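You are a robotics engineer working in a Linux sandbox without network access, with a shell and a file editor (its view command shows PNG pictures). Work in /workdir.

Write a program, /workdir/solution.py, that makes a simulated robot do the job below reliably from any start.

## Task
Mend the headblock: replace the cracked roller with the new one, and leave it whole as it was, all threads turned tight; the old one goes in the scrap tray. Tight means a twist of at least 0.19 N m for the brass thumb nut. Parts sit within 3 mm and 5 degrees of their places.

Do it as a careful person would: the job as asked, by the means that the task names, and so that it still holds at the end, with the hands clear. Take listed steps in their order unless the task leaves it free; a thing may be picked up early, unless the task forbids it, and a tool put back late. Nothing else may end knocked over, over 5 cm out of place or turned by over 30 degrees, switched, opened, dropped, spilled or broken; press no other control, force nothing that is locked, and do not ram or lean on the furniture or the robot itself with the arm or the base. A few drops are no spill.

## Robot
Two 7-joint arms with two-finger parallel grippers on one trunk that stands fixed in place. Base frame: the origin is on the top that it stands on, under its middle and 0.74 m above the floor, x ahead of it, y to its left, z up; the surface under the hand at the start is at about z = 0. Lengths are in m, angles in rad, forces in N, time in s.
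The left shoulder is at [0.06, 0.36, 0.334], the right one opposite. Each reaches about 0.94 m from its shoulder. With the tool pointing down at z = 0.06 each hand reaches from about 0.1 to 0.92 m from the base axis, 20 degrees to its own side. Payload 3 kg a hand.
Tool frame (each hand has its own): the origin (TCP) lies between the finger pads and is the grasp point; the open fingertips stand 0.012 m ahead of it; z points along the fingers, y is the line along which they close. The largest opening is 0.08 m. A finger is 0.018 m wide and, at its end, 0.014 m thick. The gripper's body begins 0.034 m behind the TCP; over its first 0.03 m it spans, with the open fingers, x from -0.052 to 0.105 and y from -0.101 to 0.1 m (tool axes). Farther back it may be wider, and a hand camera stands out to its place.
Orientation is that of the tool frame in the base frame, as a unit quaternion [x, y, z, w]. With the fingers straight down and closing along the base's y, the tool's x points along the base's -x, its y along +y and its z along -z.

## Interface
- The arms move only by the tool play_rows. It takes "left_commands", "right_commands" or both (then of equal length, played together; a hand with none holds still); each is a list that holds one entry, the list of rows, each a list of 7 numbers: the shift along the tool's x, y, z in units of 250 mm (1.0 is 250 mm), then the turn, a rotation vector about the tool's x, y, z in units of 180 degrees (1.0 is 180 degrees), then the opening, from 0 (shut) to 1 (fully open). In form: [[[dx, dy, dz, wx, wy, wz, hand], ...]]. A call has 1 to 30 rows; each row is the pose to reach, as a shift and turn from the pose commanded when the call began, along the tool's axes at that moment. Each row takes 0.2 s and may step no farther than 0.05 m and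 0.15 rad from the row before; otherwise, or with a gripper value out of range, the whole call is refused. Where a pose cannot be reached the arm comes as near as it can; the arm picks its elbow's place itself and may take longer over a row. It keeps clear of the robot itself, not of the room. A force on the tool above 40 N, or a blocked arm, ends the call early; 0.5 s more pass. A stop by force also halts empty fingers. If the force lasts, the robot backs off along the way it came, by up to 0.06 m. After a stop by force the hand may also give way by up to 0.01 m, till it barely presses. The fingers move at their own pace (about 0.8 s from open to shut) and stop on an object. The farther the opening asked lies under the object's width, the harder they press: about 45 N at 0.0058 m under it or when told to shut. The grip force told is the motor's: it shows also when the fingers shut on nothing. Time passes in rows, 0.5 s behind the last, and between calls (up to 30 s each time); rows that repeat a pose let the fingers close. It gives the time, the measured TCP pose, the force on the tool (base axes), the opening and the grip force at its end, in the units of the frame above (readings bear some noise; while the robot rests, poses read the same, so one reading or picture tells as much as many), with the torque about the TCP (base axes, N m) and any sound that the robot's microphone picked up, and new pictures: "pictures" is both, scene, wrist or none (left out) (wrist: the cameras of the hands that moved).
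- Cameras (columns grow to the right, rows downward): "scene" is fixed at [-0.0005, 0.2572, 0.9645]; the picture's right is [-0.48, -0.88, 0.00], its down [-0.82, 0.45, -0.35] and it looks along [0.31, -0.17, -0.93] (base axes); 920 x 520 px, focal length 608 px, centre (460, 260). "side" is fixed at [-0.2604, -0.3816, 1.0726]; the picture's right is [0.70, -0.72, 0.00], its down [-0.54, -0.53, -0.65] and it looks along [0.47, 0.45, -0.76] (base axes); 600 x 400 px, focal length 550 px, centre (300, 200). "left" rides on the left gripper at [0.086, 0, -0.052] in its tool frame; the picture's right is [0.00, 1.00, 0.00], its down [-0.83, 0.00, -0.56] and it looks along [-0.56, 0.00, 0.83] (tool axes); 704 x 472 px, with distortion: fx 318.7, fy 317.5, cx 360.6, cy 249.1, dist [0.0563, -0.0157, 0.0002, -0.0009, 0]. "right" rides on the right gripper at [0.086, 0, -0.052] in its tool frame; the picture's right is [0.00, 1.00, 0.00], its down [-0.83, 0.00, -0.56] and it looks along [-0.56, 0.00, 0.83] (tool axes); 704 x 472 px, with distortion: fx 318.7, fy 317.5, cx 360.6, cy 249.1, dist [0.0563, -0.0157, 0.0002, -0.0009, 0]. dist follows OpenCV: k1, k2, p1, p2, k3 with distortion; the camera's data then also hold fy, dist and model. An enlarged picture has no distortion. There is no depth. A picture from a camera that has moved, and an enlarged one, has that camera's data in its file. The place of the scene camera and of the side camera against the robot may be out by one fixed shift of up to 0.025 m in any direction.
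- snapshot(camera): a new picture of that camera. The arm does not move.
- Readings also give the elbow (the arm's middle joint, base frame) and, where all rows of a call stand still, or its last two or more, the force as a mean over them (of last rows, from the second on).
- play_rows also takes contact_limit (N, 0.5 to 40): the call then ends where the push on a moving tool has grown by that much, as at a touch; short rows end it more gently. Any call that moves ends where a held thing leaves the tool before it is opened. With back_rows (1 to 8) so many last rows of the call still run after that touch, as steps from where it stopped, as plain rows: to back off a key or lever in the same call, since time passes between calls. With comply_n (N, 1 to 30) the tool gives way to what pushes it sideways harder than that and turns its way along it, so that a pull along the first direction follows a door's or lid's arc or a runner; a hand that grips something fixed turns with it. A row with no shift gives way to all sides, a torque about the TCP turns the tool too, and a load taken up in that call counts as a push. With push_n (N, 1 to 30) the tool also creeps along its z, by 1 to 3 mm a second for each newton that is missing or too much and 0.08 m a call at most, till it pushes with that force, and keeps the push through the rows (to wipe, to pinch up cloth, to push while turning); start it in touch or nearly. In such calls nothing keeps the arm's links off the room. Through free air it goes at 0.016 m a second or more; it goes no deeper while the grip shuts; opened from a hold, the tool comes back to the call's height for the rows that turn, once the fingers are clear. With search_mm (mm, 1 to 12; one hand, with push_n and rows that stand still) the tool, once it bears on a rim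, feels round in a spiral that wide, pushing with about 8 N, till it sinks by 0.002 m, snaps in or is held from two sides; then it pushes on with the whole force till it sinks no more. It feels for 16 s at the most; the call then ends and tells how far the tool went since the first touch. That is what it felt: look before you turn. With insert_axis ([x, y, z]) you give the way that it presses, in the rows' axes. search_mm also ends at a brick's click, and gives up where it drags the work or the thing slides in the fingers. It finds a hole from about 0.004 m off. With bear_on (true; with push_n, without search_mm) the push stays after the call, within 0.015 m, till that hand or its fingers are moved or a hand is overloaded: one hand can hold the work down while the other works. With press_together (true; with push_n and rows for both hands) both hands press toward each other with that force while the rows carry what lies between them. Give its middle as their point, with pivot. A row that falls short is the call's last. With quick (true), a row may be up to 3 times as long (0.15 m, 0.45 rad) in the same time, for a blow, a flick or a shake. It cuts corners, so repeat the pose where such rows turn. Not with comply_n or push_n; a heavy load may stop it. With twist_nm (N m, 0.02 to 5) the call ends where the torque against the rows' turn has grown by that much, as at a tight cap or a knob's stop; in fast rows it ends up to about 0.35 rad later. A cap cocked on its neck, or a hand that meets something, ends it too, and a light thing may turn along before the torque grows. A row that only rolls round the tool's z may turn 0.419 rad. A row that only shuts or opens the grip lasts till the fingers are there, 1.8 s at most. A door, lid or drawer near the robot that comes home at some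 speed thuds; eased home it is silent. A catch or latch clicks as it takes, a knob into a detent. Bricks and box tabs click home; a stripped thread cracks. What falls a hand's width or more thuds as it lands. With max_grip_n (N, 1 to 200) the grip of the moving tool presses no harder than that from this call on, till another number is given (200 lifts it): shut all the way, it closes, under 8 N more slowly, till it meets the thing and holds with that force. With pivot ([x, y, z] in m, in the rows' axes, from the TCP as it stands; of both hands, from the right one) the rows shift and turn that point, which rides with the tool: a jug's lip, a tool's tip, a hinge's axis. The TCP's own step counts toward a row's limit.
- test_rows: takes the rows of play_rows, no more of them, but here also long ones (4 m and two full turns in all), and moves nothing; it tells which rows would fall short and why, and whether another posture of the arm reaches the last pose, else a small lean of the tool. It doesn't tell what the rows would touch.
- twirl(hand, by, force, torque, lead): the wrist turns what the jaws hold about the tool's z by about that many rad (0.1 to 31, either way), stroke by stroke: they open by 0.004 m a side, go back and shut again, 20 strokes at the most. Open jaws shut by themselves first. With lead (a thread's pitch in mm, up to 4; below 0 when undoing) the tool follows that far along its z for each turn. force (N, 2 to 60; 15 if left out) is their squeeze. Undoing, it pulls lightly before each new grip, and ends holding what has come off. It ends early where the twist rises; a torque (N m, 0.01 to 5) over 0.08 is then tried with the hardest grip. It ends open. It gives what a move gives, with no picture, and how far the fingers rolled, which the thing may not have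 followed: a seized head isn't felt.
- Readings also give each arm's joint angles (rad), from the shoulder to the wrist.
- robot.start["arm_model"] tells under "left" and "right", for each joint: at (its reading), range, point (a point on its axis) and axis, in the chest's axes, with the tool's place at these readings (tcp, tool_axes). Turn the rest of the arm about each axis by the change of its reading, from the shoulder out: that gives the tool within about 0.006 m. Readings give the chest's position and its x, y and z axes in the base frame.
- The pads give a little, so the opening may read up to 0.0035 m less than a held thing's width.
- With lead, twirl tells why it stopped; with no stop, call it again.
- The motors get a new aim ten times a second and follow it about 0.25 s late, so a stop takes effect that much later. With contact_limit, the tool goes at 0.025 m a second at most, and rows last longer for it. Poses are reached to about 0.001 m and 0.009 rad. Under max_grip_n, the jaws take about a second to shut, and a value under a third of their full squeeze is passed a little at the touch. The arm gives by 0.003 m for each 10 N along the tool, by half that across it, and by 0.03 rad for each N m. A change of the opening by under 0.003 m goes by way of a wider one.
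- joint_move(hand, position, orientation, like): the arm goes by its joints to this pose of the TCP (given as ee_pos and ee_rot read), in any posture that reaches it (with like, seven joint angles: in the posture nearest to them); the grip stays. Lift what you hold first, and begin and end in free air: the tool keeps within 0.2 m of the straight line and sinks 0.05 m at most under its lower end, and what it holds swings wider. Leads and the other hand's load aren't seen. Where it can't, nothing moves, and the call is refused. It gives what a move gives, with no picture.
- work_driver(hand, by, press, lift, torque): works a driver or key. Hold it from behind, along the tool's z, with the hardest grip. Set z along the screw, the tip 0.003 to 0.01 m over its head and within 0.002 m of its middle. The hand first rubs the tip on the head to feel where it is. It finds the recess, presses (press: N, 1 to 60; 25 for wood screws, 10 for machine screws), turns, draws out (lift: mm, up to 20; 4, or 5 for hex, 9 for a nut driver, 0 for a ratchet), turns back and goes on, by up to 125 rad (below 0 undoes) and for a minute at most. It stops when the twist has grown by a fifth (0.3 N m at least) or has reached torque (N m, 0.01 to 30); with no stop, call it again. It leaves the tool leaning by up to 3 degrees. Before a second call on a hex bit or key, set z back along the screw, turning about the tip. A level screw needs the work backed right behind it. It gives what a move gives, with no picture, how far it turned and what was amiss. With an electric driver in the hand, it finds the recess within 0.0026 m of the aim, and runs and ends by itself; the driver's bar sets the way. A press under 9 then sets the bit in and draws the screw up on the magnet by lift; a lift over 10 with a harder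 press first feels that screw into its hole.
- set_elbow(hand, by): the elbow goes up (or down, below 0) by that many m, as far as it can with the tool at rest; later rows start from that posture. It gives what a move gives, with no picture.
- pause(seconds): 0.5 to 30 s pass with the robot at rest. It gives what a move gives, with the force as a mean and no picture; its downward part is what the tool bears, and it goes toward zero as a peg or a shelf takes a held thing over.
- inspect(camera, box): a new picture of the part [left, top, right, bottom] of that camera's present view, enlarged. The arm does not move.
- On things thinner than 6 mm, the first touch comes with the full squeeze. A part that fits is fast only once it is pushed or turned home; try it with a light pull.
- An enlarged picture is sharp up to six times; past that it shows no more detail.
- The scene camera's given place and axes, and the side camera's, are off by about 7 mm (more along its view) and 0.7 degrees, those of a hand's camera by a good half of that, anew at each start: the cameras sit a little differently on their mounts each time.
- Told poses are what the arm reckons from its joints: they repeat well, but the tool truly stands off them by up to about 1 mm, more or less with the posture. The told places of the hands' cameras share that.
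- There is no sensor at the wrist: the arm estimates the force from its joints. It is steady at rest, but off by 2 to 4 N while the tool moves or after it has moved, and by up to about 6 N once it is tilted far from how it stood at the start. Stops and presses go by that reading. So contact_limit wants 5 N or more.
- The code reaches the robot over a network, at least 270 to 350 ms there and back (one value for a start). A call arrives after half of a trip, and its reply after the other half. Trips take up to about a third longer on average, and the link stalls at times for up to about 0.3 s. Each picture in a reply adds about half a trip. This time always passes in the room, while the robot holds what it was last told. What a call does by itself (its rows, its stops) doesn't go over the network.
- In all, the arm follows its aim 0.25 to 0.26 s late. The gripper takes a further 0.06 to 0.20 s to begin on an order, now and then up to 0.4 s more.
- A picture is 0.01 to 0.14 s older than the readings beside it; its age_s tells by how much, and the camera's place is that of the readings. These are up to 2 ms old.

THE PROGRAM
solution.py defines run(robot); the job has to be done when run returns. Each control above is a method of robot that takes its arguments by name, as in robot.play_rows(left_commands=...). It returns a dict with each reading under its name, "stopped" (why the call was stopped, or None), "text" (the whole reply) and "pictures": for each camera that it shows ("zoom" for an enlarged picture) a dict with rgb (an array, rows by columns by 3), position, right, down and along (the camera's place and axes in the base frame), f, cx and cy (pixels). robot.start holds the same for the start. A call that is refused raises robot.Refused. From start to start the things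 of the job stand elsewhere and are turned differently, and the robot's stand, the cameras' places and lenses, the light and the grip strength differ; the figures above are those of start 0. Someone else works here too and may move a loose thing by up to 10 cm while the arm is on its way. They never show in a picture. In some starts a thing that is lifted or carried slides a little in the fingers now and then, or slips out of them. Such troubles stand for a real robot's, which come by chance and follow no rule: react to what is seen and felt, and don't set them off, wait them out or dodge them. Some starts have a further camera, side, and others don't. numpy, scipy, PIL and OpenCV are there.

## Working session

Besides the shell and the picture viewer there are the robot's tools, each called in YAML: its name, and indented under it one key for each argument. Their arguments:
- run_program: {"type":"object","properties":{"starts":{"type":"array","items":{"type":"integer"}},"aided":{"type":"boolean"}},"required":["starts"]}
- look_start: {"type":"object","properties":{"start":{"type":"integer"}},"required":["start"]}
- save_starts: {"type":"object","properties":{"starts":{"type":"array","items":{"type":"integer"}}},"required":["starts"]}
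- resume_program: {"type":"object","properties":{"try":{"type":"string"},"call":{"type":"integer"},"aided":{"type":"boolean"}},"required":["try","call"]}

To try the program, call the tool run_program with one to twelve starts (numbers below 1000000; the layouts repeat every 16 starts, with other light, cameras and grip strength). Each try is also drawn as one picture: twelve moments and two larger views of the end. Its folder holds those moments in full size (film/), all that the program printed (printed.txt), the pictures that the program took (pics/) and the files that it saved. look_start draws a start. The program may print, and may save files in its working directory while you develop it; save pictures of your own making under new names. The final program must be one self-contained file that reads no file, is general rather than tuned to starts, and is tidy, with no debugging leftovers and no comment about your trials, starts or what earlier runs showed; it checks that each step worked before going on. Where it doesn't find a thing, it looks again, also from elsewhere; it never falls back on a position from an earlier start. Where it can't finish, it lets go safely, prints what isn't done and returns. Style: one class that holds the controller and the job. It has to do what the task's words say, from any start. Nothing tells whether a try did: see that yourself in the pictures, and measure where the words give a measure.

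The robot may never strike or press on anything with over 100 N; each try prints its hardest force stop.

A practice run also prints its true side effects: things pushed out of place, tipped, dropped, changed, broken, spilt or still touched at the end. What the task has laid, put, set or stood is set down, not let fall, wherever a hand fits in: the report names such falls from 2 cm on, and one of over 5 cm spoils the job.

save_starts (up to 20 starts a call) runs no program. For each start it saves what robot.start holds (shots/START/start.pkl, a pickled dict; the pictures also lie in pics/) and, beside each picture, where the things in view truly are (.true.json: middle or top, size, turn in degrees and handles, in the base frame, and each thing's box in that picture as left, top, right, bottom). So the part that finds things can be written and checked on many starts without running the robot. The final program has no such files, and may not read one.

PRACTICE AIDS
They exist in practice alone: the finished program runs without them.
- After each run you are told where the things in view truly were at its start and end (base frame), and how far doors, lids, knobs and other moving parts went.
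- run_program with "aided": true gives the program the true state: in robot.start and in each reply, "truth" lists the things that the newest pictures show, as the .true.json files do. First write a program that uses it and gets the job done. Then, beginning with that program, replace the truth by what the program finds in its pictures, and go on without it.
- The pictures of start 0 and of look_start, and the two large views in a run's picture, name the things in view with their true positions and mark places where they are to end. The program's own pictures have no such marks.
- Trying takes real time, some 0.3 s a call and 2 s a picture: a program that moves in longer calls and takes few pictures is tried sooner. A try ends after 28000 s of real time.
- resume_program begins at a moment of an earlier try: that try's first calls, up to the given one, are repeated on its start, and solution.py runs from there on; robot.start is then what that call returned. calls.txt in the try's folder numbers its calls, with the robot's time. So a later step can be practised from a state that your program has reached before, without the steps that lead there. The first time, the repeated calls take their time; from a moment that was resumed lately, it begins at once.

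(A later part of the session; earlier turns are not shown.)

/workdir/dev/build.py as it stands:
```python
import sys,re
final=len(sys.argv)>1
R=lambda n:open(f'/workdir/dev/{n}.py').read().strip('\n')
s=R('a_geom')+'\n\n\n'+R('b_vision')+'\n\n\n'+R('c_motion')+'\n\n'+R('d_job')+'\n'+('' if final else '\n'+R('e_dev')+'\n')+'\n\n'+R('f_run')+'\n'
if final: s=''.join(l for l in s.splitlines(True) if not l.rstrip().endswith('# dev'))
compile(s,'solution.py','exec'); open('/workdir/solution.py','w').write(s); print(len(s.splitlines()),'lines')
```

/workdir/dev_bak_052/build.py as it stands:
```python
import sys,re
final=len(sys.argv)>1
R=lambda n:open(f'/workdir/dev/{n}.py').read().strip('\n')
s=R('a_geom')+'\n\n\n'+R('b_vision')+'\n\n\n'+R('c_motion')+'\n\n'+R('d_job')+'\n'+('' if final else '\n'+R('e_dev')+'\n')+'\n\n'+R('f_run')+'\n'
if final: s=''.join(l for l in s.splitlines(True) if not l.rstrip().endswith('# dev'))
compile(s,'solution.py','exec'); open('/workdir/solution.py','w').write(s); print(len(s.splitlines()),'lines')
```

resume_program:
  try: "054_start252"
  call: 138

```text
start 252: the program ran to its end; ended at 466 s after 44 calls; force stops 0; side effects: none; picture: runs/056_start252/film.png
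truly, at the start (base frame, m): headblock middle [0.25, 0.123, 0.035], turned -80.0 degrees; new roller middle [0.367, 0.246, 0.01], turned -110.0 degrees; head cover middle [0.25, 0.123, 0.053], turned -80.0 degrees; brass thumb nut middle [0.237, 0.2, 0.065], turned -80.0 degrees; brass thumb nut middle [0.263, 0.046, 0.065], turned -80.0 degrees; cracked roller middle [0.244, 0.085, 0.034], turned -80.0 degrees; scrap tray top [0.282, -0.089, 0.004], turned -108.0 degrees; headblock leaflet middle [0.542, 0.154, 0.133], turned -88.0 degrees; green tile block middle [0.56, 0.46, 0.048], turned 89.0 degrees; green tour shirt middle [0.343, 0.591, 0.032], its own corners (two of the hem, then the upper outer ends) [[0.264, 0.587, 0.001], [0.336, 0.595, 0.001], [0.392, 0.493, 0.001], [0.288, 0.668, 0.001]], the middle of its top edge [0.427, 0.569, 0.005], 20% lying open; step one key middle [0.443, 0.789, 0.123], slid to -0.0 (shut 0.0, open 0.003); step two key middle [0.485, 0.789, 0.123], slid to -0.0 (shut 0.0, open 0.003); step three key middle [0.527, 0.789, 0.123], slid to -0.0 (shut 0.0, open 0.003); step four key middle [0.569, 0.789, 0.123], slid to -0.0 (shut 0.0, open 0.003); step five key middle [0.611, 0.789, 0.123], slid to -0.0 (shut 0.0, open 0.003); fifth c synthesiser key middle [0.275, 0.795, 0.124], turned to -0.0 degrees (shut 0.0, open 4.0)
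truly, at the end (base frame, m): headblock middle [0.25, 0.123, 0.035], turned -80.0 degrees; new roller middle [0.367, 0.246, 0.01], turned -110.0 degrees; head cover middle [0.25, 0.123, 0.053], turned -80.0 degrees; brass thumb nut middle [0.381, 0.331, 0.007], turned -22.0 degrees; brass thumb nut middle [0.509, -0.251, 0.007], turned -119.0 degrees; cracked roller middle [0.245, 0.085, 0.034], turned -80.0 degrees; scrap tray top [0.282, -0.089, 0.004], turned -108.0 degrees; red tour shirt middle [0.337, -0.369, 0.032], its own corners (two of the hem, then the upper outer ends) [[0.416, -0.365, 0.001], [0.344, -0.373, 0.001], [0.288, -0.271, 0.001], [0.392, -0.446, 0.001]], the middle of its top edge [0.253, -0.347, 0.005], 20% lying open; red pedal plug middle [0.593, -0.49, -0.005], turned 92.0 degrees; scrap tray middle [0.282, -0.089, 0.014], turned -108.0 degrees; yellow pedal plug middle [0.593, -0.507, -0.005], turned -125.0 degrees; green pedal plug middle [0.593, -0.524, -0.005], turned -105.0 degrees; blue pedal plug middle [0.593, -0.54, -0.005], turned 102.0 degrees; red pedal lead middle [0.305, -0.491, -0.009]; yellow pedal lead middle [0.305, -0.507, -0.009]; green pedal lead middle [0.305, -0.523, -0.009]
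truly, parts that move: step one key slides from 0 (shut) to 3 (open) mm: -0 at the start, -0 to -0 on the way, -0 at the end; step two key slides from 0 (shut) to 3 (open) mm: -0 at the start, -0 to -0 on the way, -0 at the end; step three key slides from 0 (shut) to 3 (open) mm: -0 at the start, -0 to -0 on the way, -0 at the end; step four key slides from 0 (shut) to 3 (open) mm: -0 at the start, -0 to -0 on the way, -0 at the end; step five key slides from 0 (shut) to 3 (open) mm: -0 at the start, -0 to -0 on the way, -0 at the end; fifth c synthesiser key turns from 0 (shut) to 4 (open) degrees: -0 at the start, -0 to -0 on the way, -0 at the end
True [('nut', False, np.False_, array([0.3803, 0.3303, 0.0072])), ('nut', False, False, array([ 0.5087, -0.2517,  0.0072])), ('cover', True, False, None), ('cracked roller', True, False, None), ('new roller', False, False, array([0.3666, 0.2461, 0.0101]))]
```

```bash
cd /workdir; python3 dev/build.py; python3 dev/undef.py
```

```text
1876 lines
undefined set()
no attr {'__dict__'}
unused methods {'__init__', 'mend'}
unused {'run'}
```

run_program:
  starts: [254,255,256,257,258,261,262,263,264,265,266,267]

```text
start 254: the program ran to its end; ended at 952 s after 402 calls; force stops 0; side effects: none; picture: runs/057_start254/film.png
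truly, at the start (base frame, m): headblock middle [0.267, 0.136, 0.035], turned -106.0 degrees; new roller middle [0.295, 0.352, 0.014], turned -165.0 degrees; head cover middle [0.267, 0.136, 0.053], turned -106.0 degrees; brass thumb nut middle [0.288, 0.211, 0.065], turned -106.0 degrees; brass thumb nut middle [0.245, 0.061, 0.065], turned -106.0 degrees; cracked roller middle [0.245, 0.105, 0.034], turned -106.0 degrees; scrap tray top [0.291, -0.128, 0.004], turned -57.0 degrees; green tile block middle [0.56, 0.46, 0.048], turned 89.0 degrees; green tour shirt middle [0.343, 0.591, 0.032], its own corners (two of the hem, then the upper outer ends) [[0.264, 0.587, 0.001], [0.336, 0.595, 0.001], [0.392, 0.493, 0.001], [0.288, 0.668, 0.001]], the middle of its top edge [0.427, 0.569, 0.005], 20% lying open; headblock leaflet middle [0.532, 0.141, 0.133], turned -99.0 degrees; green spares tray middle [0.319, 0.383, 0.006], turned -96.0 degrees; step five key middle [0.611, 0.789, 0.123], slid to -0.0 (shut 0.0, open 0.003); step six key middle [0.653, 0.789, 0.123], slid to -0.0 (shut 0.0, open 0.003); step seven key middle [0.695, 0.789, 0.123], slid to -0.0 (shut 0.0, open 0.003); step eight key middle [0.737, 0.789, 0.123], slid to -0.0 (shut 0.0, open 0.003); plectrum tin middle [0.14, 0.5, 0.008], turned -87.0 degrees
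truly, at the end (base frame, m): headblock middle [0.266, 0.135, 0.035], turned -106.0 degrees; new roller middle [0.245, 0.103, 0.034], turned -121.0 degrees; head cover middle [0.266, 0.135, 0.052], turned -106.0 degrees; brass thumb nut middle [0.288, 0.21, 0.065], turned -19.0 degrees; brass thumb nut middle [0.245, 0.06, 0.065], turned -80.0 degrees; cracked roller middle [0.291, -0.125, 0.014], turned -55.0 degrees; scrap tray top [0.291, -0.128, 0.004], turned -57.0 degrees; scrap tray middle [0.291, -0.128, 0.014], turned -57.0 degrees; red tour shirt middle [0.337, -0.369, 0.032], its own corners (two of the hem, then the upper outer ends) [[0.416, -0.365, 0.001], [0.344, -0.373, 0.001], [0.288, -0.271, 0.001], [0.392, -0.446, 0.001]], the middle of its top edge [0.253, -0.347, 0.005], 20% lying open; headblock leaflet middle [0.532, 0.141, 0.133], turned -99.0 degrees; red pedal lead middle [0.305, -0.491, -0.009]; yellow pedal lead middle [0.305, -0.507, -0.009]; green pedal lead middle [0.305, -0.523, -0.009]; green tile block middle [0.56, 0.46, 0.048], turned 89.0 degrees
truly, parts that move: step five key slides from 0 (shut) to 3 (open) mm: -0 at the start, -0 to -0 on the way, -0 at the end; step six key slides from 0 (shut) to 3 (open) mm: -0 at the start, -0 to -0 on the way, -0 at the end; step seven key slides from 0 (shut) to 3 (open) mm: -0 at the start, -0 to -0 on the way, -0 at the end; step eight key slides from 0 (shut) to 3 (open) mm: -0 at the start, -0 to -0 on the way, -0 at the end
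The headblock is mended.

start 255: the program ran to its end; ended at 1051 s after 457 calls; force stops 0; side effects: none; picture: runs/057_start255/film.png
truly, at the start (base frame, m): headblock middle [0.213, 0.116, 0.035], turned -76.0 degrees; new roller middle [0.332, 0.354, 0.01], turned 139.0 degrees; head cover middle [0.213, 0.116, 0.053], turned -76.0 degrees; brass thumb nut middle [0.194, 0.192, 0.065], turned -76.0 degrees; brass thumb nut middle [0.231, 0.04, 0.065], turned -76.0 degrees; cracked roller middle [0.209, 0.078, 0.034], turned -76.0 degrees; scrap tray top [0.274, -0.143, 0.004], turned -77.0 degrees; headblock leaflet middle [0.498, 0.123, 0.133], turned -98.0 degrees; green tile block middle [0.51, 0.46, 0.048], turned 89.0 degrees; green tour shirt middle [0.293, 0.591, 0.032], its own corners (two of the hem, then the upper outer ends) [[0.214, 0.587, 0.001], [0.286, 0.595, 0.001], [0.342, 0.493, 0.001], [0.238, 0.668, 0.001]], the middle of its top edge [0.377, 0.569, 0.005], 20% lying open; step one key middle [0.393, 0.789, 0.123], slid to -0.0 (shut 0.0, open 0.003); step two key middle [0.435, 0.789, 0.123], slid to -0.0 (shut 0.0, open 0.003); step three key middle [0.477, 0.789, 0.123], slid to -0.0 (shut 0.0, open 0.003); step four key middle [0.519, 0.789, 0.123], slid to -0.0 (shut 0.0, open 0.003); green spares tray middle [0.199, 0.333, 0.006], turned -85.0 degrees; fifth c synthesiser key middle [0.225, 0.795, 0.124], turned to -0.0 degrees (shut 0.0, open 4.0)
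truly, at the end (base frame, m): headblock middle [0.212, 0.115, 0.035], turned -77.0 degrees; new roller middle [0.209, 0.077, 0.034], turned 36.0 degrees; head cover middle [0.212, 0.115, 0.052], turned -76.0 degrees; brass thumb nut middle [0.195, 0.191, 0.065], turned -68.0 degrees; brass thumb nut middle [0.23, 0.039, 0.065], turned 165.0 degrees; cracked roller middle [0.289, -0.138, 0.014], turned -55.0 degrees; scrap tray top [0.274, -0.143, 0.004], turned -77.0 degrees; scrap tray middle [0.274, -0.143, 0.014], turned -77.0 degrees; red tour shirt middle [0.287, -0.369, 0.032], its own corners (two of the hem, then the upper outer ends) [[0.366, -0.365, 0.001], [0.294, -0.373, 0.001], [0.238, -0.271, 0.001], [0.342, -0.446, 0.001]], the middle of its top edge [0.203, -0.347, 0.005], 20% lying open; headblock leaflet middle [0.498, 0.123, 0.133], turned -98.0 degrees; red pedal lead middle [0.255, -0.491, -0.009]; yellow pedal lead middle [0.255, -0.507, -0.009]; green pedal lead middle [0.255, -0.523, -0.009]; green tile block middle [0.51, 0.46, 0.048], turned 89.0 degrees; step five key middle [0.561, 0.789, 0.123], slid to -0.0 (shut 0.0, open 0.003); step six key middle [0.603, 0.789, 0.123], slid to -0.0 (shut 0.0, open 0.003)
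truly, parts that move: step one key slides from 0 (shut) to 3 (open) mm: -0 at the start, -0 to -0 on the way, -0 at the end; step two key slides from 0 (shut) to 3 (open) mm: -0 at the start, -0 to -0 on the way, -0 at the end; step three key slides from 0 (shut) to 3 (open) mm: -0 at the start, -0 to -0 on the way, -0 at the end; step four key slides from 0 (shut) to 3 (open) mm: -0 at the start, -0 to -0 on the way, -0 at the end; fifth c synthesiser key turns from 0 (shut) to 4 (open) degrees: -0 at the start, -0 to -0 on the way, -0 at the end; step five key slides from 0 (shut) to 3 (open) mm: -0 at the start, -0 to -0 on the way, -0 at the end; step six key slides from 0 (shut) to 3 (open) mm: -0 at the start, -0 to -0 on the way, -0 at the end
The headblock is mended.

start 256: the program ran to its end; ended at 1005 s after 411 calls; force stops 0; side effects: none; picture: runs/057_start256/film.png
truly, at the start (base frame, m): headblock middle [0.311, 0.155, 0.035], turned -96.0 degrees; new roller middle [0.209, 0.159, 0.01], turned -91.0 degrees; head cover middle [0.311, 0.155, 0.053], turned -96.0 degrees; brass thumb nut middle [0.319, 0.233, 0.065], turned -96.0 degrees; brass thumb nut middle [0.303, 0.078, 0.065], turned -96.0 degrees; cracked roller middle [0.296, 0.121, 0.034], turned -96.0 degrees; scrap tray top [0.183, -0.045, 0.004], turned -176.0 degrees; green tile block middle [0.51, 0.46, 0.048], turned 89.0 degrees; headblock leaflet middle [0.501, 0.133, 0.133], turned -88.0 degrees; green tour shirt middle [0.293, 0.591, 0.032], its own corners (two of the hem, then the upper outer ends) [[0.214, 0.587, 0.001], [0.286, 0.595, 0.001], [0.342, 0.493, 0.001], [0.238, 0.668, 0.001]], the middle of its top edge [0.377, 0.569, 0.005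], 20% lying open; step three key middle [0.477, 0.789, 0.123], slid to -0.0 (shut 0.0, open 0.003); step four key middle [0.519, 0.789, 0.123], slid to -0.0 (shut 0.0, open 0.003); step two key middle [0.435, 0.789, 0.123], slid to -0.0 (shut 0.0, open 0.003); step five key middle [0.561, 0.789, 0.123], slid to -0.0 (shut 0.0, open 0.003); step one key middle [0.393, 0.789, 0.123], slid to -0.0 (shut 0.0, open 0.003); step six key middle [0.603, 0.789, 0.123], slid to -0.0 (shut 0.0, open 0.003)
truly, at the end (base frame, m): headblock middle [0.313, 0.154, 0.035], turned -95.0 degrees; new roller middle [0.298, 0.12, 0.034], turned -125.0 degrees; head cover middle [0.313, 0.155, 0.052], turned -95.0 degrees; brass thumb nut middle [0.32, 0.232, 0.065], turned -170.0 degrees; brass thumb nut middle [0.306, 0.077, 0.065], turned -116.0 degrees; cracked roller middle [0.183, -0.044, 0.014], turned -115.0 degrees; scrap tray top [0.183, -0.045, 0.004], turned -176.0 degrees; scrap tray middle [0.183, -0.045, 0.014], turned -176.0 degrees; headblock leaflet middle [0.501, 0.133, 0.133], turned -88.0 degrees; red tour shirt middle [0.287, -0.369, 0.032], its own corners (two of the hem, then the upper outer ends) [[0.366, -0.365, 0.001], [0.294, -0.373, 0.001], [0.238, -0.271, 0.001], [0.342, -0.446, 0.001]], the middle of its top edge [0.203, -0.347, 0.005], 20% lying open; green spares tray middle [0.22, 0.361, 0.006], turned -78.0 degrees; green tile block middle [0.51, 0.46, 0.048], turned 89.0 degrees; step five key middle [0.561, 0.789, 0.123], slid to -0.0 (shut 0.0, open 0.003); step six key middle [0.603, 0.789, 0.123], slid to -0.0 (shut 0.0, open 0.003)
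truly, parts that move: step three key slides from 0 (shut) to 3 (open) mm: -0 at the start, -0 to -0 on the way, -0 at the end; step four key slides from 0 (shut) to 3 (open) mm: -0 at the start, -0 to -0 on the way, -0 at the end; step two key slides from 0 (shut) to 3 (open) mm: -0 at the start, -0 to -0 on the way, -0 at the end; step five key slides from 0 (shut) to 3 (open) mm: -0 at the start, -0 to -0 on the way, -0 at the end; step one key slides from 0 (shut) to 3 (open) mm: -0 at the start, -0 to -0 on the way, -0 at the end; step six key slides from 0 (shut) to 3 (open) mm: -0 at the start, -0 to -0 on the way, -0 at the end
The headblock is mended.

start 257: the program ran to its end; ended at 991 s after 406 calls; force stops 0; side effects: none; picture: runs/057_start257/film.png
truly, at the start (base frame, m): headblock middle [0.308, 0.093, 0.035], turned -122.0 degrees; new roller middle [0.303, 0.262, 0.01], turned -50.0 degrees; head cover middle [0.308, 0.093, 0.053], turned -122.0 degrees; brass thumb nut middle [0.35, 0.159, 0.065], turned -122.0 degrees; brass thumb nut middle [0.267, 0.027, 0.065], turned -122.0 degrees; cracked roller middle [0.279, 0.069, 0.034], turned -122.0 degrees; scrap tray top [0.308, -0.149, 0.004], turned -90.0 degrees; green tile block middle [0.56, 0.46, 0.048], turned 89.0 degrees; headblock leaflet middle [0.544, 0.193, 0.133], turned -97.0 degrees; green tour shirt middle [0.343, 0.591, 0.032], its own corners (two of the hem, then the upper outer ends) [[0.264, 0.587, 0.001], [0.336, 0.595, 0.001], [0.392, 0.493, 0.001], [0.288, 0.668, 0.001]], the middle of its top edge [0.427, 0.569, 0.005], 20% lying open; green spares tray middle [0.304, 0.376, 0.006], turned -94.0 degrees; scrap tray middle [0.308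, -0.149, 0.014], turned -90.0 degrees; step two key middle [0.485, 0.789, 0.123], slid to -0.0 (shut 0.0, open 0.003); step three key middle [0.527, 0.789, 0.123], slid to -0.0 (shut 0.0, open 0.003); step one key middle [0.443, 0.789, 0.123], slid to -0.0 (shut 0.0, open 0.003); step four key middle [0.569, 0.789, 0.123], slid to -0.0 (shut 0.0, open 0.003)
truly, at the end (base frame, m): headblock middle [0.308, 0.093, 0.035], turned -121.0 degrees; new roller middle [0.279, 0.068, 0.034], turned -17.0 degrees; head cover middle [0.309, 0.094, 0.052], turned -121.0 degrees; brass thumb nut middle [0.349, 0.16, 0.065], turned -110.0 degrees; brass thumb nut middle [0.267, 0.027, 0.065], turned -64.0 degrees; cracked roller middle [0.309, -0.147, 0.014], turned 155.0 degrees; scrap tray top [0.308, -0.149, 0.004], turned -90.0 degrees; scrap tray middle [0.308, -0.149, 0.014], turned -90.0 degrees; red tour shirt middle [0.337, -0.369, 0.032], its own corners (two of the hem, then the upper outer ends) [[0.416, -0.365, 0.001], [0.344, -0.373, 0.001], [0.288, -0.271, 0.001], [0.392, -0.446, 0.001]], the middle of its top edge [0.253, -0.347, 0.005], 20% lying open; red pedal lead middle [0.305, -0.491, -0.009]; yellow pedal lead middle [0.305, -0.507, -0.009]; green pedal lead middle [0.305, -0.523, -0.009]; headblock leaflet middle [0.544, 0.193, 0.133], turned -97.0 degrees; blue pedal lead middle [0.305, -0.54, -0.009]; green tile block middle [0.56, 0.46, 0.048], turned 89.0 degrees; step four key middle [0.569, 0.789, 0.123], slid to -0.0 (shut 0.0, open 0.003)
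truly, parts that move: step two key slides from 0 (shut) to 3 (open) mm: -0 at the start, -0 to -0 on the way, -0 at the end; step three key slides from 0 (shut) to 3 (open) mm: -0 at the start, -0 to -0 on the way, -0 at the end; step one key slides from 0 (shut) to 3 (open) mm: -0 at the start, -0 to -0 on the way, -0 at the end; step four key slides from 0 (shut) to 3 (open) mm: -0 at the start, -0 to -0 on the way, -0 at the end; step five key slides from 0 (shut) to 3 (open) mm: -0 at the start, -0 to -0 on the way, -0 at the end
The headblock is mended.

start 258: the program ran to its end; ended at 970 s after 407 calls; force stops 0; side effects: none; picture: runs/057_start258/film.png
truly, at the start (base frame, m): headblock middle [0.366, 0.168, 0.035], turned -88.0 degrees; new roller middle [0.256, 0.208, 0.01], turned -175.0 degrees; head cover middle [0.366, 0.168, 0.053], turned -88.0 degrees; brass thumb nut middle [0.363, 0.246, 0.065], turned -88.0 degrees; brass thumb nut middle [0.369, 0.09, 0.065], turned -88.0 degrees; cracked roller middle [0.355, 0.131, 0.034], turned -88.0 degrees; scrap tray top [0.288, -0.103, 0.004], turned 72.0 degrees; headblock leaflet middle [0.538, 0.107, 0.133], turned -90.0 degrees; green tile block middle [0.56, 0.46, 0.048], turned 89.0 degrees; green tour shirt middle [0.343, 0.591, 0.032], its own corners (two of the hem, then the upper outer ends) [[0.264, 0.587, 0.001], [0.336, 0.595, 0.001], [0.392, 0.493, 0.001], [0.288, 0.668, 0.001]], the middle of its top edge [0.427, 0.569, 0.005], 20% lying open; step one key middle [0.443, 0.789, 0.123], slid to -0.0 (shut 0.0, open 0.003); step two key middle [0.485, 0.789, 0.123], slid to -0.0 (shut 0.0, open 0.003); step three key middle [0.527, 0.789, 0.123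], slid to -0.0 (shut 0.0, open 0.003); step four key middle [0.569, 0.789, 0.123], slid to -0.0 (shut 0.0, open 0.003); green spares tray middle [0.296, 0.38, 0.006], turned -82.0 degrees; step five key middle [0.611, 0.789, 0.123], slid to -0.0 (shut 0.0, open 0.003)
truly, at the end (base frame, m): headblock middle [0.366, 0.168, 0.035], turned -88.0 degrees; new roller middle [0.355, 0.131, 0.034], turned 149.0 degrees; head cover middle [0.365, 0.168, 0.052], turned -88.0 degrees; brass thumb nut middle [0.363, 0.246, 0.065], turned -90.0 degrees; brass thumb nut middle [0.369, 0.09, 0.065], turned 7.0 degrees; cracked roller middle [0.288, -0.101, 0.014], turned -115.0 degrees; scrap tray top [0.288, -0.103, 0.004], turned 72.0 degrees; scrap tray middle [0.288, -0.103, 0.014], turned 72.0 degrees; red tour shirt middle [0.337, -0.369, 0.032], its own corners (two of the hem, then the upper outer ends) [[0.416, -0.365, 0.001], [0.344, -0.373, 0.001], [0.288, -0.271, 0.001], [0.392, -0.446, 0.001]], the middle of its top edge [0.253, -0.347, 0.005], 20% lying open; headblock leaflet middle [0.538, 0.107, 0.133], turned -90.0 degrees; red pedal lead middle [0.305, -0.491, -0.009]; green tile block middle [0.56, 0.46, 0.048], turned 89.0 degrees; yellow pedal lead middle [0.305, -0.507, -0.009]; step four key middle [0.569, 0.789, 0.123], slid to -0.0 (shut 0.0, open 0.003); step five key middle [0.611, 0.789, 0.123], slid to -0.0 (shut 0.0, open 0.003)
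truly, parts that move: step one key slides from 0 (shut) to 3 (open) mm: -0 at the start, -0 to -0 on the way, -0 at the end; step two key slides from 0 (shut) to 3 (open) mm: -0 at the start, -0 to -0 on the way, -0 at the end; step three key slides from 0 (shut) to 3 (open) mm: -0 at the start, -0 to -0 on the way, -0 at the end; step four key slides from 0 (shut) to 3 (open) mm: -0 at the start, -0 to -0 on the way, -0 at the end; step five key slides from 0 (shut) to 3 (open) mm: -0 at the start, -0 to -0 on the way, -0 at the end
The headblock is mended.

start 261: the program ran to its end; ended at 1024 s after 421 calls; force stops 0; side effects: none; picture: runs/057_start261/film.png
truly, at the start (base frame, m): headblock middle [0.216, 0.125, 0.035], turned -92.0 degrees; new roller middle [0.228, 0.34, 0.014], turned 18.0 degrees; head cover middle [0.216, 0.125, 0.053], turned -92.0 degrees; brass thumb nut middle [0.218, 0.203, 0.065], turned -92.0 degrees; brass thumb nut middle [0.214, 0.047, 0.065], turned -92.0 degrees; cracked roller middle [0.203, 0.089, 0.034], turned -92.0 degrees; scrap tray top [0.229, -0.088, 0.004], turned -65.0 degrees; green tour shirt middle [0.343, 0.591, 0.032], its own corners (two of the hem, then the upper outer ends) [[0.264, 0.587, 0.001], [0.336, 0.595, 0.001], [0.392, 0.493, 0.001], [0.288, 0.668, 0.001]], the middle of its top edge [0.427, 0.569, 0.005], 20% lying open; step one key middle [0.443, 0.789, 0.123], slid to -0.0 (shut 0.0, open 0.003); headblock leaflet middle [0.463, 0.12, 0.133], turned -84.0 degrees; step two key middle [0.485, 0.789, 0.123], slid to -0.0 (shut 0.0, open 0.003); fifth c synthesiser key middle [0.275, 0.795, 0.124], turned to -0.0 degrees (shut 0.0, open 4.0); step three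 key middle [0.527, 0.789, 0.123], slid to -0.0 (shut 0.0, open 0.003); step four key middle [0.569, 0.789, 0.123], slid to -0.0 (shut 0.0, open 0.003); green tile block middle [0.56, 0.46, 0.048], turned 89.0 degrees; drum machine power switch middle [0.435, 0.881, 0.134], turned to -7.0 degrees (shut -7.0, open 7.0)
truly, at the end (base frame, m): headblock middle [0.216, 0.124, 0.035], turned -92.0 degrees; new roller middle [0.203, 0.089, 0.034], turned -46.0 degrees; head cover middle [0.216, 0.124, 0.052], turned -92.0 degrees; brass thumb nut middle [0.218, 0.202, 0.065], turned -57.0 degrees; brass thumb nut middle [0.214, 0.046, 0.065], turned -99.0 degrees; cracked roller middle [0.229, -0.087, 0.014], turned -175.0 degrees; scrap tray top [0.229, -0.089, 0.004], turned -65.0 degrees; scrap tray middle [0.229, -0.089, 0.014], turned -65.0 degrees; headblock leaflet middle [0.463, 0.12, 0.133], turned -84.0 degrees; red tour shirt middle [0.337, -0.369, 0.032], its own corners (two of the hem, then the upper outer ends) [[0.416, -0.365, 0.001], [0.344, -0.373, 0.001], [0.288, -0.271, 0.001], [0.392, -0.446, 0.001]], the middle of its top edge [0.253, -0.347, 0.005], 20% lying open; green tile block middle [0.56, 0.46, 0.048], turned 89.0 degrees; step four key middle [0.569, 0.789, 0.123], slid to -0.0 (shut 0.0, open 0.003)
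truly, parts that move: step one key slides from 0 (shut) to 3 (open) mm: -0 at the start, -0 to -0 on the way, -0 at the end; step two key slides from 0 (shut) to 3 (open) mm: -0 at the start, -0 to -0 on the way, -0 at the end; fifth c synthesiser key turns from 0 (shut) to 4 (open) degrees: -0 at the start, -0 to -0 on the way, -0 at the end; step three key slides from 0 (shut) to 3 (open) mm: -0 at the start, -0 to -0 on the way, -0 at the end; step four key slides from 0 (shut) to 3 (open) mm: -0 at the start, -0 to -0 on the way, -0 at the end; drum machine power switch turns from -7 (shut) to 7 (open) degrees: -7 at the start, -7 to -7 on the way, -7 at the end; drum machine voice knob turns from 0 (shut) to 120 (open) degrees: 0 at the start, 0 to 0 on the way, 0 at the end
The headblock is mended.

start 262: the program ran to its end; ended at 1227 s after 545 calls; force stops 0; side effects: none; picture: runs/057_start262/film.png
truly, at the start (base frame, m): headblock middle [0.165, 0.107, 0.035], turned -70.0 degrees; new roller middle [0.288, 0.086, 0.01], turned 168.0 degrees; head cover middle [0.165, 0.107, 0.053], turned -70.0 degrees; brass thumb nut middle [0.138, 0.18, 0.065], turned -70.0 degrees; brass thumb nut middle [0.191, 0.033, 0.065], turned -70.0 degrees; cracked roller middle [0.166, 0.069, 0.034], turned -70.0 degrees; scrap tray top [0.285, -0.171, 0.004], turned -78.0 degrees; headblock leaflet middle [0.533, 0.051, 0.133], turned -110.0 degrees; green tile block middle [0.56, 0.41, 0.048], turned 89.0 degrees; scrap tray middle [0.285, -0.171, 0.014], turned -78.0 degrees; green tour shirt middle [0.343, 0.541, 0.032], its own corners (two of the hem, then the upper outer ends) [[0.264, 0.537, 0.001], [0.336, 0.545, 0.001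], [0.392, 0.443, 0.001], [0.288, 0.618, 0.001]], the middle of its top edge [0.427, 0.519, 0.005], 20% lying open; step three key middle [0.527, 0.739, 0.123], slid to -0.0 (shut 0.0, open 0.003); step four key middle [0.569, 0.739, 0.123], slid to -0.0 (shut 0.0, open 0.003); step five key middle [0.611, 0.739, 0.123], slid to -0.0 (shut 0.0, open 0.003); step six key middle [0.653, 0.739, 0.123], slid to -0.0 (shut 0.0, open 0.003); green spares tray middle [0.277, 0.326, 0.006], turned -67.0 degrees
truly, at the end (base frame, m): headblock middle [0.165, 0.104, 0.035], turned -70.0 degrees; new roller middle [0.166, 0.066, 0.034], turned 89.0 degrees; head cover middle [0.165, 0.104, 0.052], turned -70.0 degrees; brass thumb nut middle [0.138, 0.177, 0.065], turned 147.0 degrees; brass thumb nut middle [0.192, 0.031, 0.065], turned 124.0 degrees; cracked roller middle [0.286, -0.17, 0.014], turned -55.0 degrees; scrap tray top [0.285, -0.171, 0.004], turned -78.0 degrees; scrap tray middle [0.285, -0.171, 0.014], turned -78.0 degrees; red tour shirt middle [0.337, -0.419, 0.032], its own corners (two of the hem, then the upper outer ends) [[0.416, -0.415, 0.001], [0.344, -0.423, 0.001], [0.288, -0.321, 0.001], [0.392, -0.496, 0.001]], the middle of its top edge [0.253, -0.397, 0.005], 20% lying open; headblock leaflet middle [0.533, 0.051, 0.133], turned -110.0 degrees; step four key middle [0.569, 0.739, 0.123], slid to -0.0 (shut 0.0, open 0.003); step five key middle [0.611, 0.739, 0.123], slid to -0.0 (shut 0.0, open 0.003); step three key middle [0.527, 0.739, 0.123], slid to -0.0 (shut 0.0, open 0.003); step six key middle [0.653, 0.739, 0.123], slid to -0.0 (shut 0.0, open 0.003); step seven key middle [0.695, 0.739, 0.123], slid to -0.0 (shut 0.0, open 0.003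)
truly, parts that move: step three key slides from 0 (shut) to 3 (open) mm: -0 at the start, -0 to -0 on the way, -0 at the end; step four key slides from 0 (shut) to 3 (open) mm: -0 at the start, -0 to -0 on the way, -0 at the end; step five key slides from 0 (shut) to 3 (open) mm: -0 at the start, -0 to -0 on the way, -0 at the end; step six key slides from 0 (shut) to 3 (open) mm: -0 at the start, -0 to -0 on the way, -0 at the end; step seven key slides from 0 (shut) to 3 (open) mm: -0 at the start, -0 to -0 on the way, -0 at the end
do up the second nut: the nut slipped out of the fingers.
The headblock is mended.

start 263: the program ran to its end; ended at 1262 s after 576 calls; force stops 1, the hardest at 40 N; side effects: none; picture: runs/057_start263/film.png
truly, at the start (base frame, m): headblock middle [0.165, 0.152, 0.035], turned -85.0 degrees; new roller middle [0.357, 0.176, 0.01], turned -49.0 degrees; head cover middle [0.165, 0.152, 0.053], turned -85.0 degrees; brass thumb nut middle [0.157, 0.23, 0.065], turned -85.0 degrees; brass thumb nut middle [0.172, 0.074, 0.065], turned -85.0 degrees; cracked roller middle [0.156, 0.115, 0.034], turned -85.0 degrees; scrap tray top [0.32, -0.002, 0.004], turned 0.0 degrees; headblock leaflet middle [0.541, 0.1, 0.133], turned -97.0 degrees; green tile block middle [0.56, 0.46, 0.048], turned 89.0 degrees; green tour shirt middle [0.343, 0.591, 0.032], its own corners (two of the hem, then the upper outer ends) [[0.264, 0.587, 0.001], [0.336, 0.595, 0.001], [0.392, 0.493, 0.001], [0.288, 0.668, 0.001]], the middle of its top edge [0.427, 0.569, 0.005], 20% lying open; step one key middle [0.443, 0.789, 0.123], slid to -0.0 (shut 0.0, open 0.003); step two key middle [0.485, 0.789, 0.123],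 slid to -0.0 (shut 0.0, open 0.003); step three key middle [0.527, 0.789, 0.123], slid to -0.0 (shut 0.0, open 0.003); step four key middle [0.569, 0.789, 0.123], slid to -0.0 (shut 0.0, open 0.003); green spares tray middle [0.318, 0.375, 0.006], turned -88.0 degrees; fifth c synthesiser key middle [0.275, 0.795, 0.124], turned to -0.0 degrees (shut 0.0, open 4.0)
truly, at the end (base frame, m): headblock middle [0.165, 0.15, 0.035], turned -85.0 degrees; new roller middle [0.156, 0.113, 0.034], turned -84.0 degrees; head cover middle [0.165, 0.151, 0.052], turned -85.0 degrees; brass thumb nut middle [0.157, 0.228, 0.065], turned 166.0 degrees; brass thumb nut middle [0.172, 0.072, 0.065], turned 175.0 degrees; cracked roller middle [0.32, 0.001, 0.014], turned -116.0 degrees; scrap tray top [0.32, -0.002, 0.004], turned 0.0 degrees; scrap tray middle [0.32, -0.002, 0.014], turned 0.0 degrees; headblock leaflet middle [0.541, 0.1, 0.133], turned -97.0 degrees; red tour shirt middle [0.337, -0.369, 0.032], its own corners (two of the hem, then the upper outer ends) [[0.416, -0.365, 0.001], [0.344, -0.373, 0.001], [0.288, -0.271, 0.001], [0.392, -0.446, 0.001]], the middle of its top edge [0.253, -0.347, 0.005], 20% lying open; green spares tray middle [0.318, 0.375, 0.006], turned -88.0 degrees; green tile block middle [0.56, 0.46, 0.048], turned 89.0 degrees; step four key middle [0.569, 0.789, 0.123], slid to -0.0 (shut 0.0, open 0.003)
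truly, parts that move: step one key slides from 0 (shut) to 3 (open) mm: -0 at the start, -0 to -0 on the way, -0 at the end; step two key slides from 0 (shut) to 3 (open) mm: -0 at the start, -0 to -0 on the way, -0 at the end; step three key slides from 0 (shut) to 3 (open) mm: -0 at the start, -0 to -0 on the way, -0 at the end; step four key slides from 0 (shut) to 3 (open) mm: -0 at the start, -0 to -0 on the way, -0 at the end; fifth c synthesiser key turns from 0 (shut) to 4 (open) degrees: -0 at the start, -0 to -0 on the way, -0 at the end; step five key slides from 0 (shut) to 3 (open) mm: -0 at the start, -0 to -0 on the way, -0 at the end
The headblock is mended.

start 264: the program ran to its end; ended at 981 s after 415 calls; force stops 0; side effects: none; picture: runs/057_start264/film.png
truly, at the start (base frame, m): headblock middle [0.211, 0.114, 0.035], turned -103.0 degrees; new roller middle [0.362, 0.259, 0.01], turned 106.0 degrees; head cover middle [0.211, 0.114, 0.053], turned -103.0 degrees; brass thumb nut middle [0.229, 0.19, 0.065], turned -103.0 degrees; brass thumb nut middle [0.193, 0.038, 0.065], turned -103.0 degrees; cracked roller middle [0.191, 0.082, 0.034], turned -103.0 degrees; scrap tray top [0.29, -0.085, 0.004], turned -99.0 degrees; headblock leaflet middle [0.557, 0.076, 0.133], turned -100.0 degrees; green tile block middle [0.56, 0.46, 0.048], turned 89.0 degrees; scrap tray middle [0.29, -0.085, 0.014], turned -99.0 degrees; green tour shirt middle [0.343, 0.591, 0.032], its own corners (two of the hem, then the upper outer ends) [[0.264, 0.587, 0.001], [0.336, 0.595, 0.001], [0.392, 0.493, 0.001], [0.288, 0.668, 0.001]], the middle of its top edge [0.427, 0.569, 0.005], 20% lying open; green spares tray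 middle [0.264, 0.372, 0.006], turned -89.0 degrees; step two key middle [0.485, 0.789, 0.123], slid to -0.0 (shut 0.0, open 0.003); step one key middle [0.443, 0.789, 0.123], slid to -0.0 (shut 0.0, open 0.003); step three key middle [0.527, 0.789, 0.123], slid to -0.0 (shut 0.0, open 0.003); step four key middle [0.569, 0.789, 0.123], slid to -0.0 (shut 0.0, open 0.003)
truly, at the end (base frame, m): headblock middle [0.211, 0.112, 0.035], turned -104.0 degrees; new roller middle [0.191, 0.08, 0.034], turned 138.0 degrees; head cover middle [0.21, 0.112, 0.052], turned -104.0 degrees; brass thumb nut middle [0.229, 0.188, 0.065], turned -86.0 degrees; brass thumb nut middle [0.193, 0.036, 0.065], turned -116.0 degrees; cracked roller middle [0.292, -0.083, 0.014], turned -25.0 degrees; scrap tray top [0.29, -0.085, 0.004], turned -99.0 degrees; scrap tray middle [0.29, -0.085, 0.014], turned -99.0 degrees; headblock leaflet middle [0.557, 0.076, 0.133], turned -100.0 degrees; red tour shirt middle [0.337, -0.369, 0.032], its own corners (two of the hem, then the upper outer ends) [[0.416, -0.365, 0.001], [0.344, -0.373, 0.001], [0.288, -0.271, 0.001], [0.392, -0.446, 0.001]], the middle of its top edge [0.253, -0.347, 0.005], 20% lying open; green tile block middle [0.56, 0.46, 0.048], turned 89.0 degrees; step four key middle [0.569, 0.789, 0.123], slid to -0.0 (shut 0.0, open 0.003); red pedal lead middle [0.305, -0.491, -0.009]; step five key middle [0.611, 0.789, 0.123], slid to -0.0 (shut 0.0, open 0.003)
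truly, parts that move: step two key slides from 0 (shut) to 3 (open) mm: -0 at the start, -0 to -0 on the way, -0 at the end; step one key slides from 0 (shut) to 3 (open) mm: -0 at the start, -0 to -0 on the way, -0 at the end; step three key slides from 0 (shut) to 3 (open) mm: -0 at the start, -0 to -0 on the way, -0 at the end; step four key slides from 0 (shut) to 3 (open) mm: -0 at the start, -0 to -0 on the way, -0 at the end; step five key slides from 0 (shut) to 3 (open) mm: -0 at the start, -0 to -0 on the way, -0 at the end
The headblock is mended.

start 265: the program ran to its end; ended at 1213 s after 534 calls; force stops 0; side effects: none; picture: runs/057_start265/film.png
truly, at the start (base frame, m): headblock middle [0.164, 0.01, 0.035], turned -73.0 degrees; new roller middle [0.145, 0.182, 0.01], turned -7.0 degrees; head cover middle [0.164, 0.01, 0.053], turned -73.0 degrees; brass thumb nut middle [0.141, 0.085, 0.065], turned -73.0 degrees; brass thumb nut middle [0.186, -0.064, 0.065], turned -73.0 degrees; cracked roller middle [0.162, -0.028, 0.034], turned -73.0 degrees; scrap tray top [0.325, -0.205, 0.004], turned -84.0 degrees; headblock leaflet middle [0.547, -0.083, 0.133], turned -78.0 degrees; green tile block middle [0.56, 0.36, 0.048], turned 89.0 degrees; scrap tray middle [0.325, -0.205, 0.014], turned -84.0 degrees; red tour shirt middle [0.337, -0.469, 0.032], its own corners (two of the hem, then the upper outer ends) [[0.416, -0.465, 0.001], [0.344, -0.473, 0.001], [0.288, -0.371, 0.001], [0.392, -0.546, 0.001]], the middle of its top edge [0.253, -0.447, 0.005], 20% lying open; red pedal plug middle [0.593, -0.59, -0.005], turned 92.0 degrees; yellow pedal plug middle [0.593, -0.607, -0.005], turned -125.0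 degrees; green pedal plug middle [0.593, -0.624, -0.005], turned -105.0 degrees
truly, at the end (base frame, m): headblock middle [0.163, 0.011, 0.035], turned -74.0 degrees; new roller middle [0.162, -0.027, 0.034], turned 39.0 degrees; head cover middle [0.163, 0.01, 0.052], turned -73.0 degrees; brass thumb nut middle [0.141, 0.086, 0.065], turned 149.0 degrees; brass thumb nut middle [0.185, -0.064, 0.065], turned 170.0 degrees; cracked roller middle [0.325, -0.204, 0.014], turned -86.0 degrees; scrap tray top [0.325, -0.205, 0.004], turned -84.0 degrees; scrap tray middle [0.325, -0.205, 0.014], turned -84.0 degrees; headblock leaflet middle [0.547, -0.083, 0.133], turned -78.0 degrees; red tour shirt middle [0.337, -0.469, 0.032], its own corners (two of the hem, then the upper outer ends) [[0.416, -0.465, 0.001], [0.344, -0.473, 0.001], [0.288, -0.371, 0.001], [0.392, -0.546, 0.001]], the middle of its top edge [0.253, -0.447, 0.005], 20% lying open; red pedal lead middle [0.305, -0.591, -0.009]; yellow pedal lead middle [0.305, -0.607, -0.009]
truly, parts that move: step four key slides from 0 (shut) to 3 (open) mm: -0 at the start, -0 to -0 on the way, -0 at the end; step five key slides from 0 (shut) to 3 (open) mm: -0 at the start, -0 to -0 on the way, -0 at the end; step three key slides from 0 (shut) to 3 (open) mm: -0 at the start, -0 to -0 on the way, -0 at the end; step six key slides from 0 (shut) to 3 (open) mm: -0 at the start, -0 to -0 on the way, -0 at the end; step two key slides from 0 (shut) to 3 (open) mm: -0 at the start, -0 to -0 on the way, -0 at the end; step one key slides from 0 (shut) to 3 (open) mm: -0 at the start, -0 to -0 on the way, -0 at the end
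put the cover on: the arm finds no way to the cover.
The headblock is mended.

start 266: the program ran to its end; ended at 1247 s after 576 calls; force stops 1, the hardest at 40 N; side effects: none; picture: runs/057_start266/film.png
truly, at the start (base frame, m): headblock middle [0.215, 0.032, 0.035], turned -118.0 degrees; new roller middle [0.262, 0.188, 0.01], turned 5.0 degrees; head cover middle [0.215, 0.032, 0.053], turned -118.0 degrees; brass thumb nut middle [0.252, 0.101, 0.065], turned -118.0 degrees; brass thumb nut middle [0.179, -0.037, 0.065], turned -118.0 degrees; cracked roller middle [0.188, 0.005, 0.034], turned -118.0 degrees; scrap tray top [0.283, -0.187, 0.004], turned -76.0 degrees; green tile block middle [0.51, 0.41, 0.048], turned 89.0 degrees; headblock leaflet middle [0.459, 0.142, 0.133], turned -80.0 degrees; green spares tray middle [0.23, 0.307, 0.006], turned -108.0 degrees
truly, at the end (base frame, m): headblock middle [0.215, 0.031, 0.035], turned -118.0 degrees; new roller middle [0.187, 0.005, 0.034], turned 89.0 degrees; head cover middle [0.215, 0.032, 0.052], turned -117.0 degrees; brass thumb nut middle [0.252, 0.1, 0.065], turned -132.0 degrees; brass thumb nut middle [0.178, -0.037, 0.065], turned -100.0 degrees; cracked roller middle [0.283, -0.186, 0.014], turned -92.0 degrees; scrap tray top [0.283, -0.187, 0.004], turned -76.0 degrees; scrap tray middle [0.283, -0.187, 0.014], turned -76.0 degrees; red tour shirt middle [0.287, -0.419, 0.032], its own corners (two of the hem, then the upper outer ends) [[0.366, -0.415, 0.001], [0.294, -0.423, 0.001], [0.238, -0.321, 0.001], [0.342, -0.496, 0.001]], the middle of its top edge [0.203, -0.397, 0.005], 20% lying open; headblock leaflet middle [0.459, 0.142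, 0.133], turned -80.0 degrees; red pedal lead middle [0.255, -0.541, -0.009]; yellow pedal lead middle [0.255, -0.557, -0.009]; green pedal lead middle [0.255, -0.573, -0.009]; blue pedal lead middle [0.255, -0.59, -0.009]
truly, parts that move: step five key slides from 0 (shut) to 3 (open) mm: -0 at the start, -0 to -0 on the way, -0 at the end; step six key slides from 0 (shut) to 3 (open) mm: -0 at the start, -0 to -0 on the way, -0 at the end; step four key slides from 0 (shut) to 3 (open) mm: -0 at the start, -0 to -0 on the way, -0 at the end; step seven key slides from 0 (shut) to 3 (open) mm: -0 at the start, -0 to -0 on the way, -0 at the end; step three key slides from 0 (shut) to 3 (open) mm: -0 at the start, -0 to -0 on the way, -0 at the end; step eight key slides from 0 (shut) to 3 (open) mm: -0 at the start, -0 to -0 on the way, -0 at the end; step two key slides from 0 (shut) to 3 (open) mm: -0 at the start, -0 to -0 on the way, -0 at the end
do up the second nut: the nut slipped out of the fingers.
The headblock is mended.

start 267: the program ran to its end; ended at 983 s after 413 calls; force stops 0; side effects: none; picture: runs/057_start267/film.png
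truly, at the start (base frame, m): headblock middle [0.258, 0.101, 0.035], turned -130.0 degrees; new roller middle [0.235, 0.309, 0.014], turned -112.0 degrees; head cover middle [0.258, 0.101, 0.053], turned -130.0 degrees; brass thumb nut middle [0.308, 0.16, 0.065], turned -130.0 degrees; brass thumb nut middle [0.208, 0.041, 0.065], turned -130.0 degrees; cracked roller middle [0.226, 0.081, 0.034], turned -130.0 degrees; scrap tray top [0.254, -0.142, 0.004], turned -103.0 degrees; green tile block middle [0.56, 0.41, 0.048], turned 89.0 degrees; green tour shirt middle [0.343, 0.541, 0.032], its own corners (two of the hem, then the upper outer ends) [[0.264, 0.537, 0.001], [0.336, 0.545, 0.001], [0.392, 0.443, 0.001], [0.288, 0.618, 0.001]], the middle of its top edge [0.427, 0.519, 0.005], 20% lying open; step two key middle [0.485, 0.739, 0.123], slid to -0.0 (shut 0.0, open 0.003); step one key middle [0.443, 0.739, 0.123], slid to -0.0 (shut 0.0, open 0.003); step three key middle [0.527, 0.739, 0.123], slid to -0.0 (shut 0.0, open 0.003); step four key middle [0.569, 0.739, 0.123], slid to -0.0 (shut 0.0, open 0.003); step five key middle [0.611, 0.739, 0.123], slid to -0.0 (shut 0.0, open 0.003); headblock leaflet middle [0.556, 0.144, 0.133], turned -76.0 degrees; step six key middle [0.653, 0.739, 0.123], slid to -0.0 (shut 0.0, open 0.003)
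truly, at the end (base frame, m): headblock middle [0.257, 0.1, 0.035], turned -130.0 degrees; new roller middle [0.225, 0.08, 0.034], turned 173.0 degrees; head cover middle [0.258, 0.099, 0.052], turned -130.0 degrees; brass thumb nut middle [0.308, 0.159, 0.065], turned -160.0 degrees; brass thumb nut middle [0.207, 0.04, 0.065], turned -160.0 degrees; cracked roller middle [0.255, -0.14, 0.014], turned -41.0 degrees; scrap tray top [0.254, -0.142, 0.004], turned -103.0 degrees; scrap tray middle [0.254, -0.142, 0.014], turned -103.0 degrees; red tour shirt middle [0.337, -0.419, 0.032], its own corners (two of the hem, then the upper outer ends) [[0.416, -0.415, 0.001], [0.344, -0.423, 0.001], [0.288, -0.321, 0.001], [0.392, -0.496, 0.001]], the middle of its top edge [0.253, -0.397, 0.005], 20% lying open; step four key middle [0.569, 0.739, 0.123], slid to -0.0 (shut 0.0, open 0.003); step five key middle [0.611, 0.739, 0.123], slid to -0.0 (shut 0.0, open 0.003); step three key middle [0.527, 0.739, 0.123], slid to -0.0 (shut 0.0, open 0.003); step six key middle [0.653, 0.739, 0.123], slid to -0.0 (shut 0.0, open 0.003); step two key middle [0.485, 0.739, 0.123], slid to -0.0 (shut 0.0, open 0.003); step seven key middle [0.695, 0.739, 0.123], slid to -0.0 (shut 0.0, open 0.003); step one key middle [0.443, 0.739, 0.123], slid to -0.0 (shut 0.0, open 0.003)
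truly, parts that move: step two key slides from 0 (shut) to 3 (open) mm: -0 at the start, -0 to -0 on the way, -0 at the end; step one key slides from 0 (shut) to 3 (open) mm: -0 at the start, -0 to -0 on the way, -0 at the end; step three key slides from 0 (shut) to 3 (open) mm: -0 at the start, -0 to -0 on the way, -0 at the end; step four key slides from 0 (shut) to 3 (open) mm: -0 at the start, -0 to -0 on the way, -0 at the end; step five key slides from 0 (shut) to 3 (open) mm: -0 at the start, -0 to -0 on the way, -0 at the end; step six key slides from 0 (shut) to 3 (open) mm: -0 at the start, -0 to -0 on the way, -0 at the end; step seven key slides from 0 (shut) to 3 (open) mm: -0 at the start, -0 to -0 on the way, -0 at the end; fourth a synthesiser key turns from 0 (shut) to 4 (open) degrees: -0 at the start, -0 to -0 on the way, -0 at the end
The headblock is mended.
```

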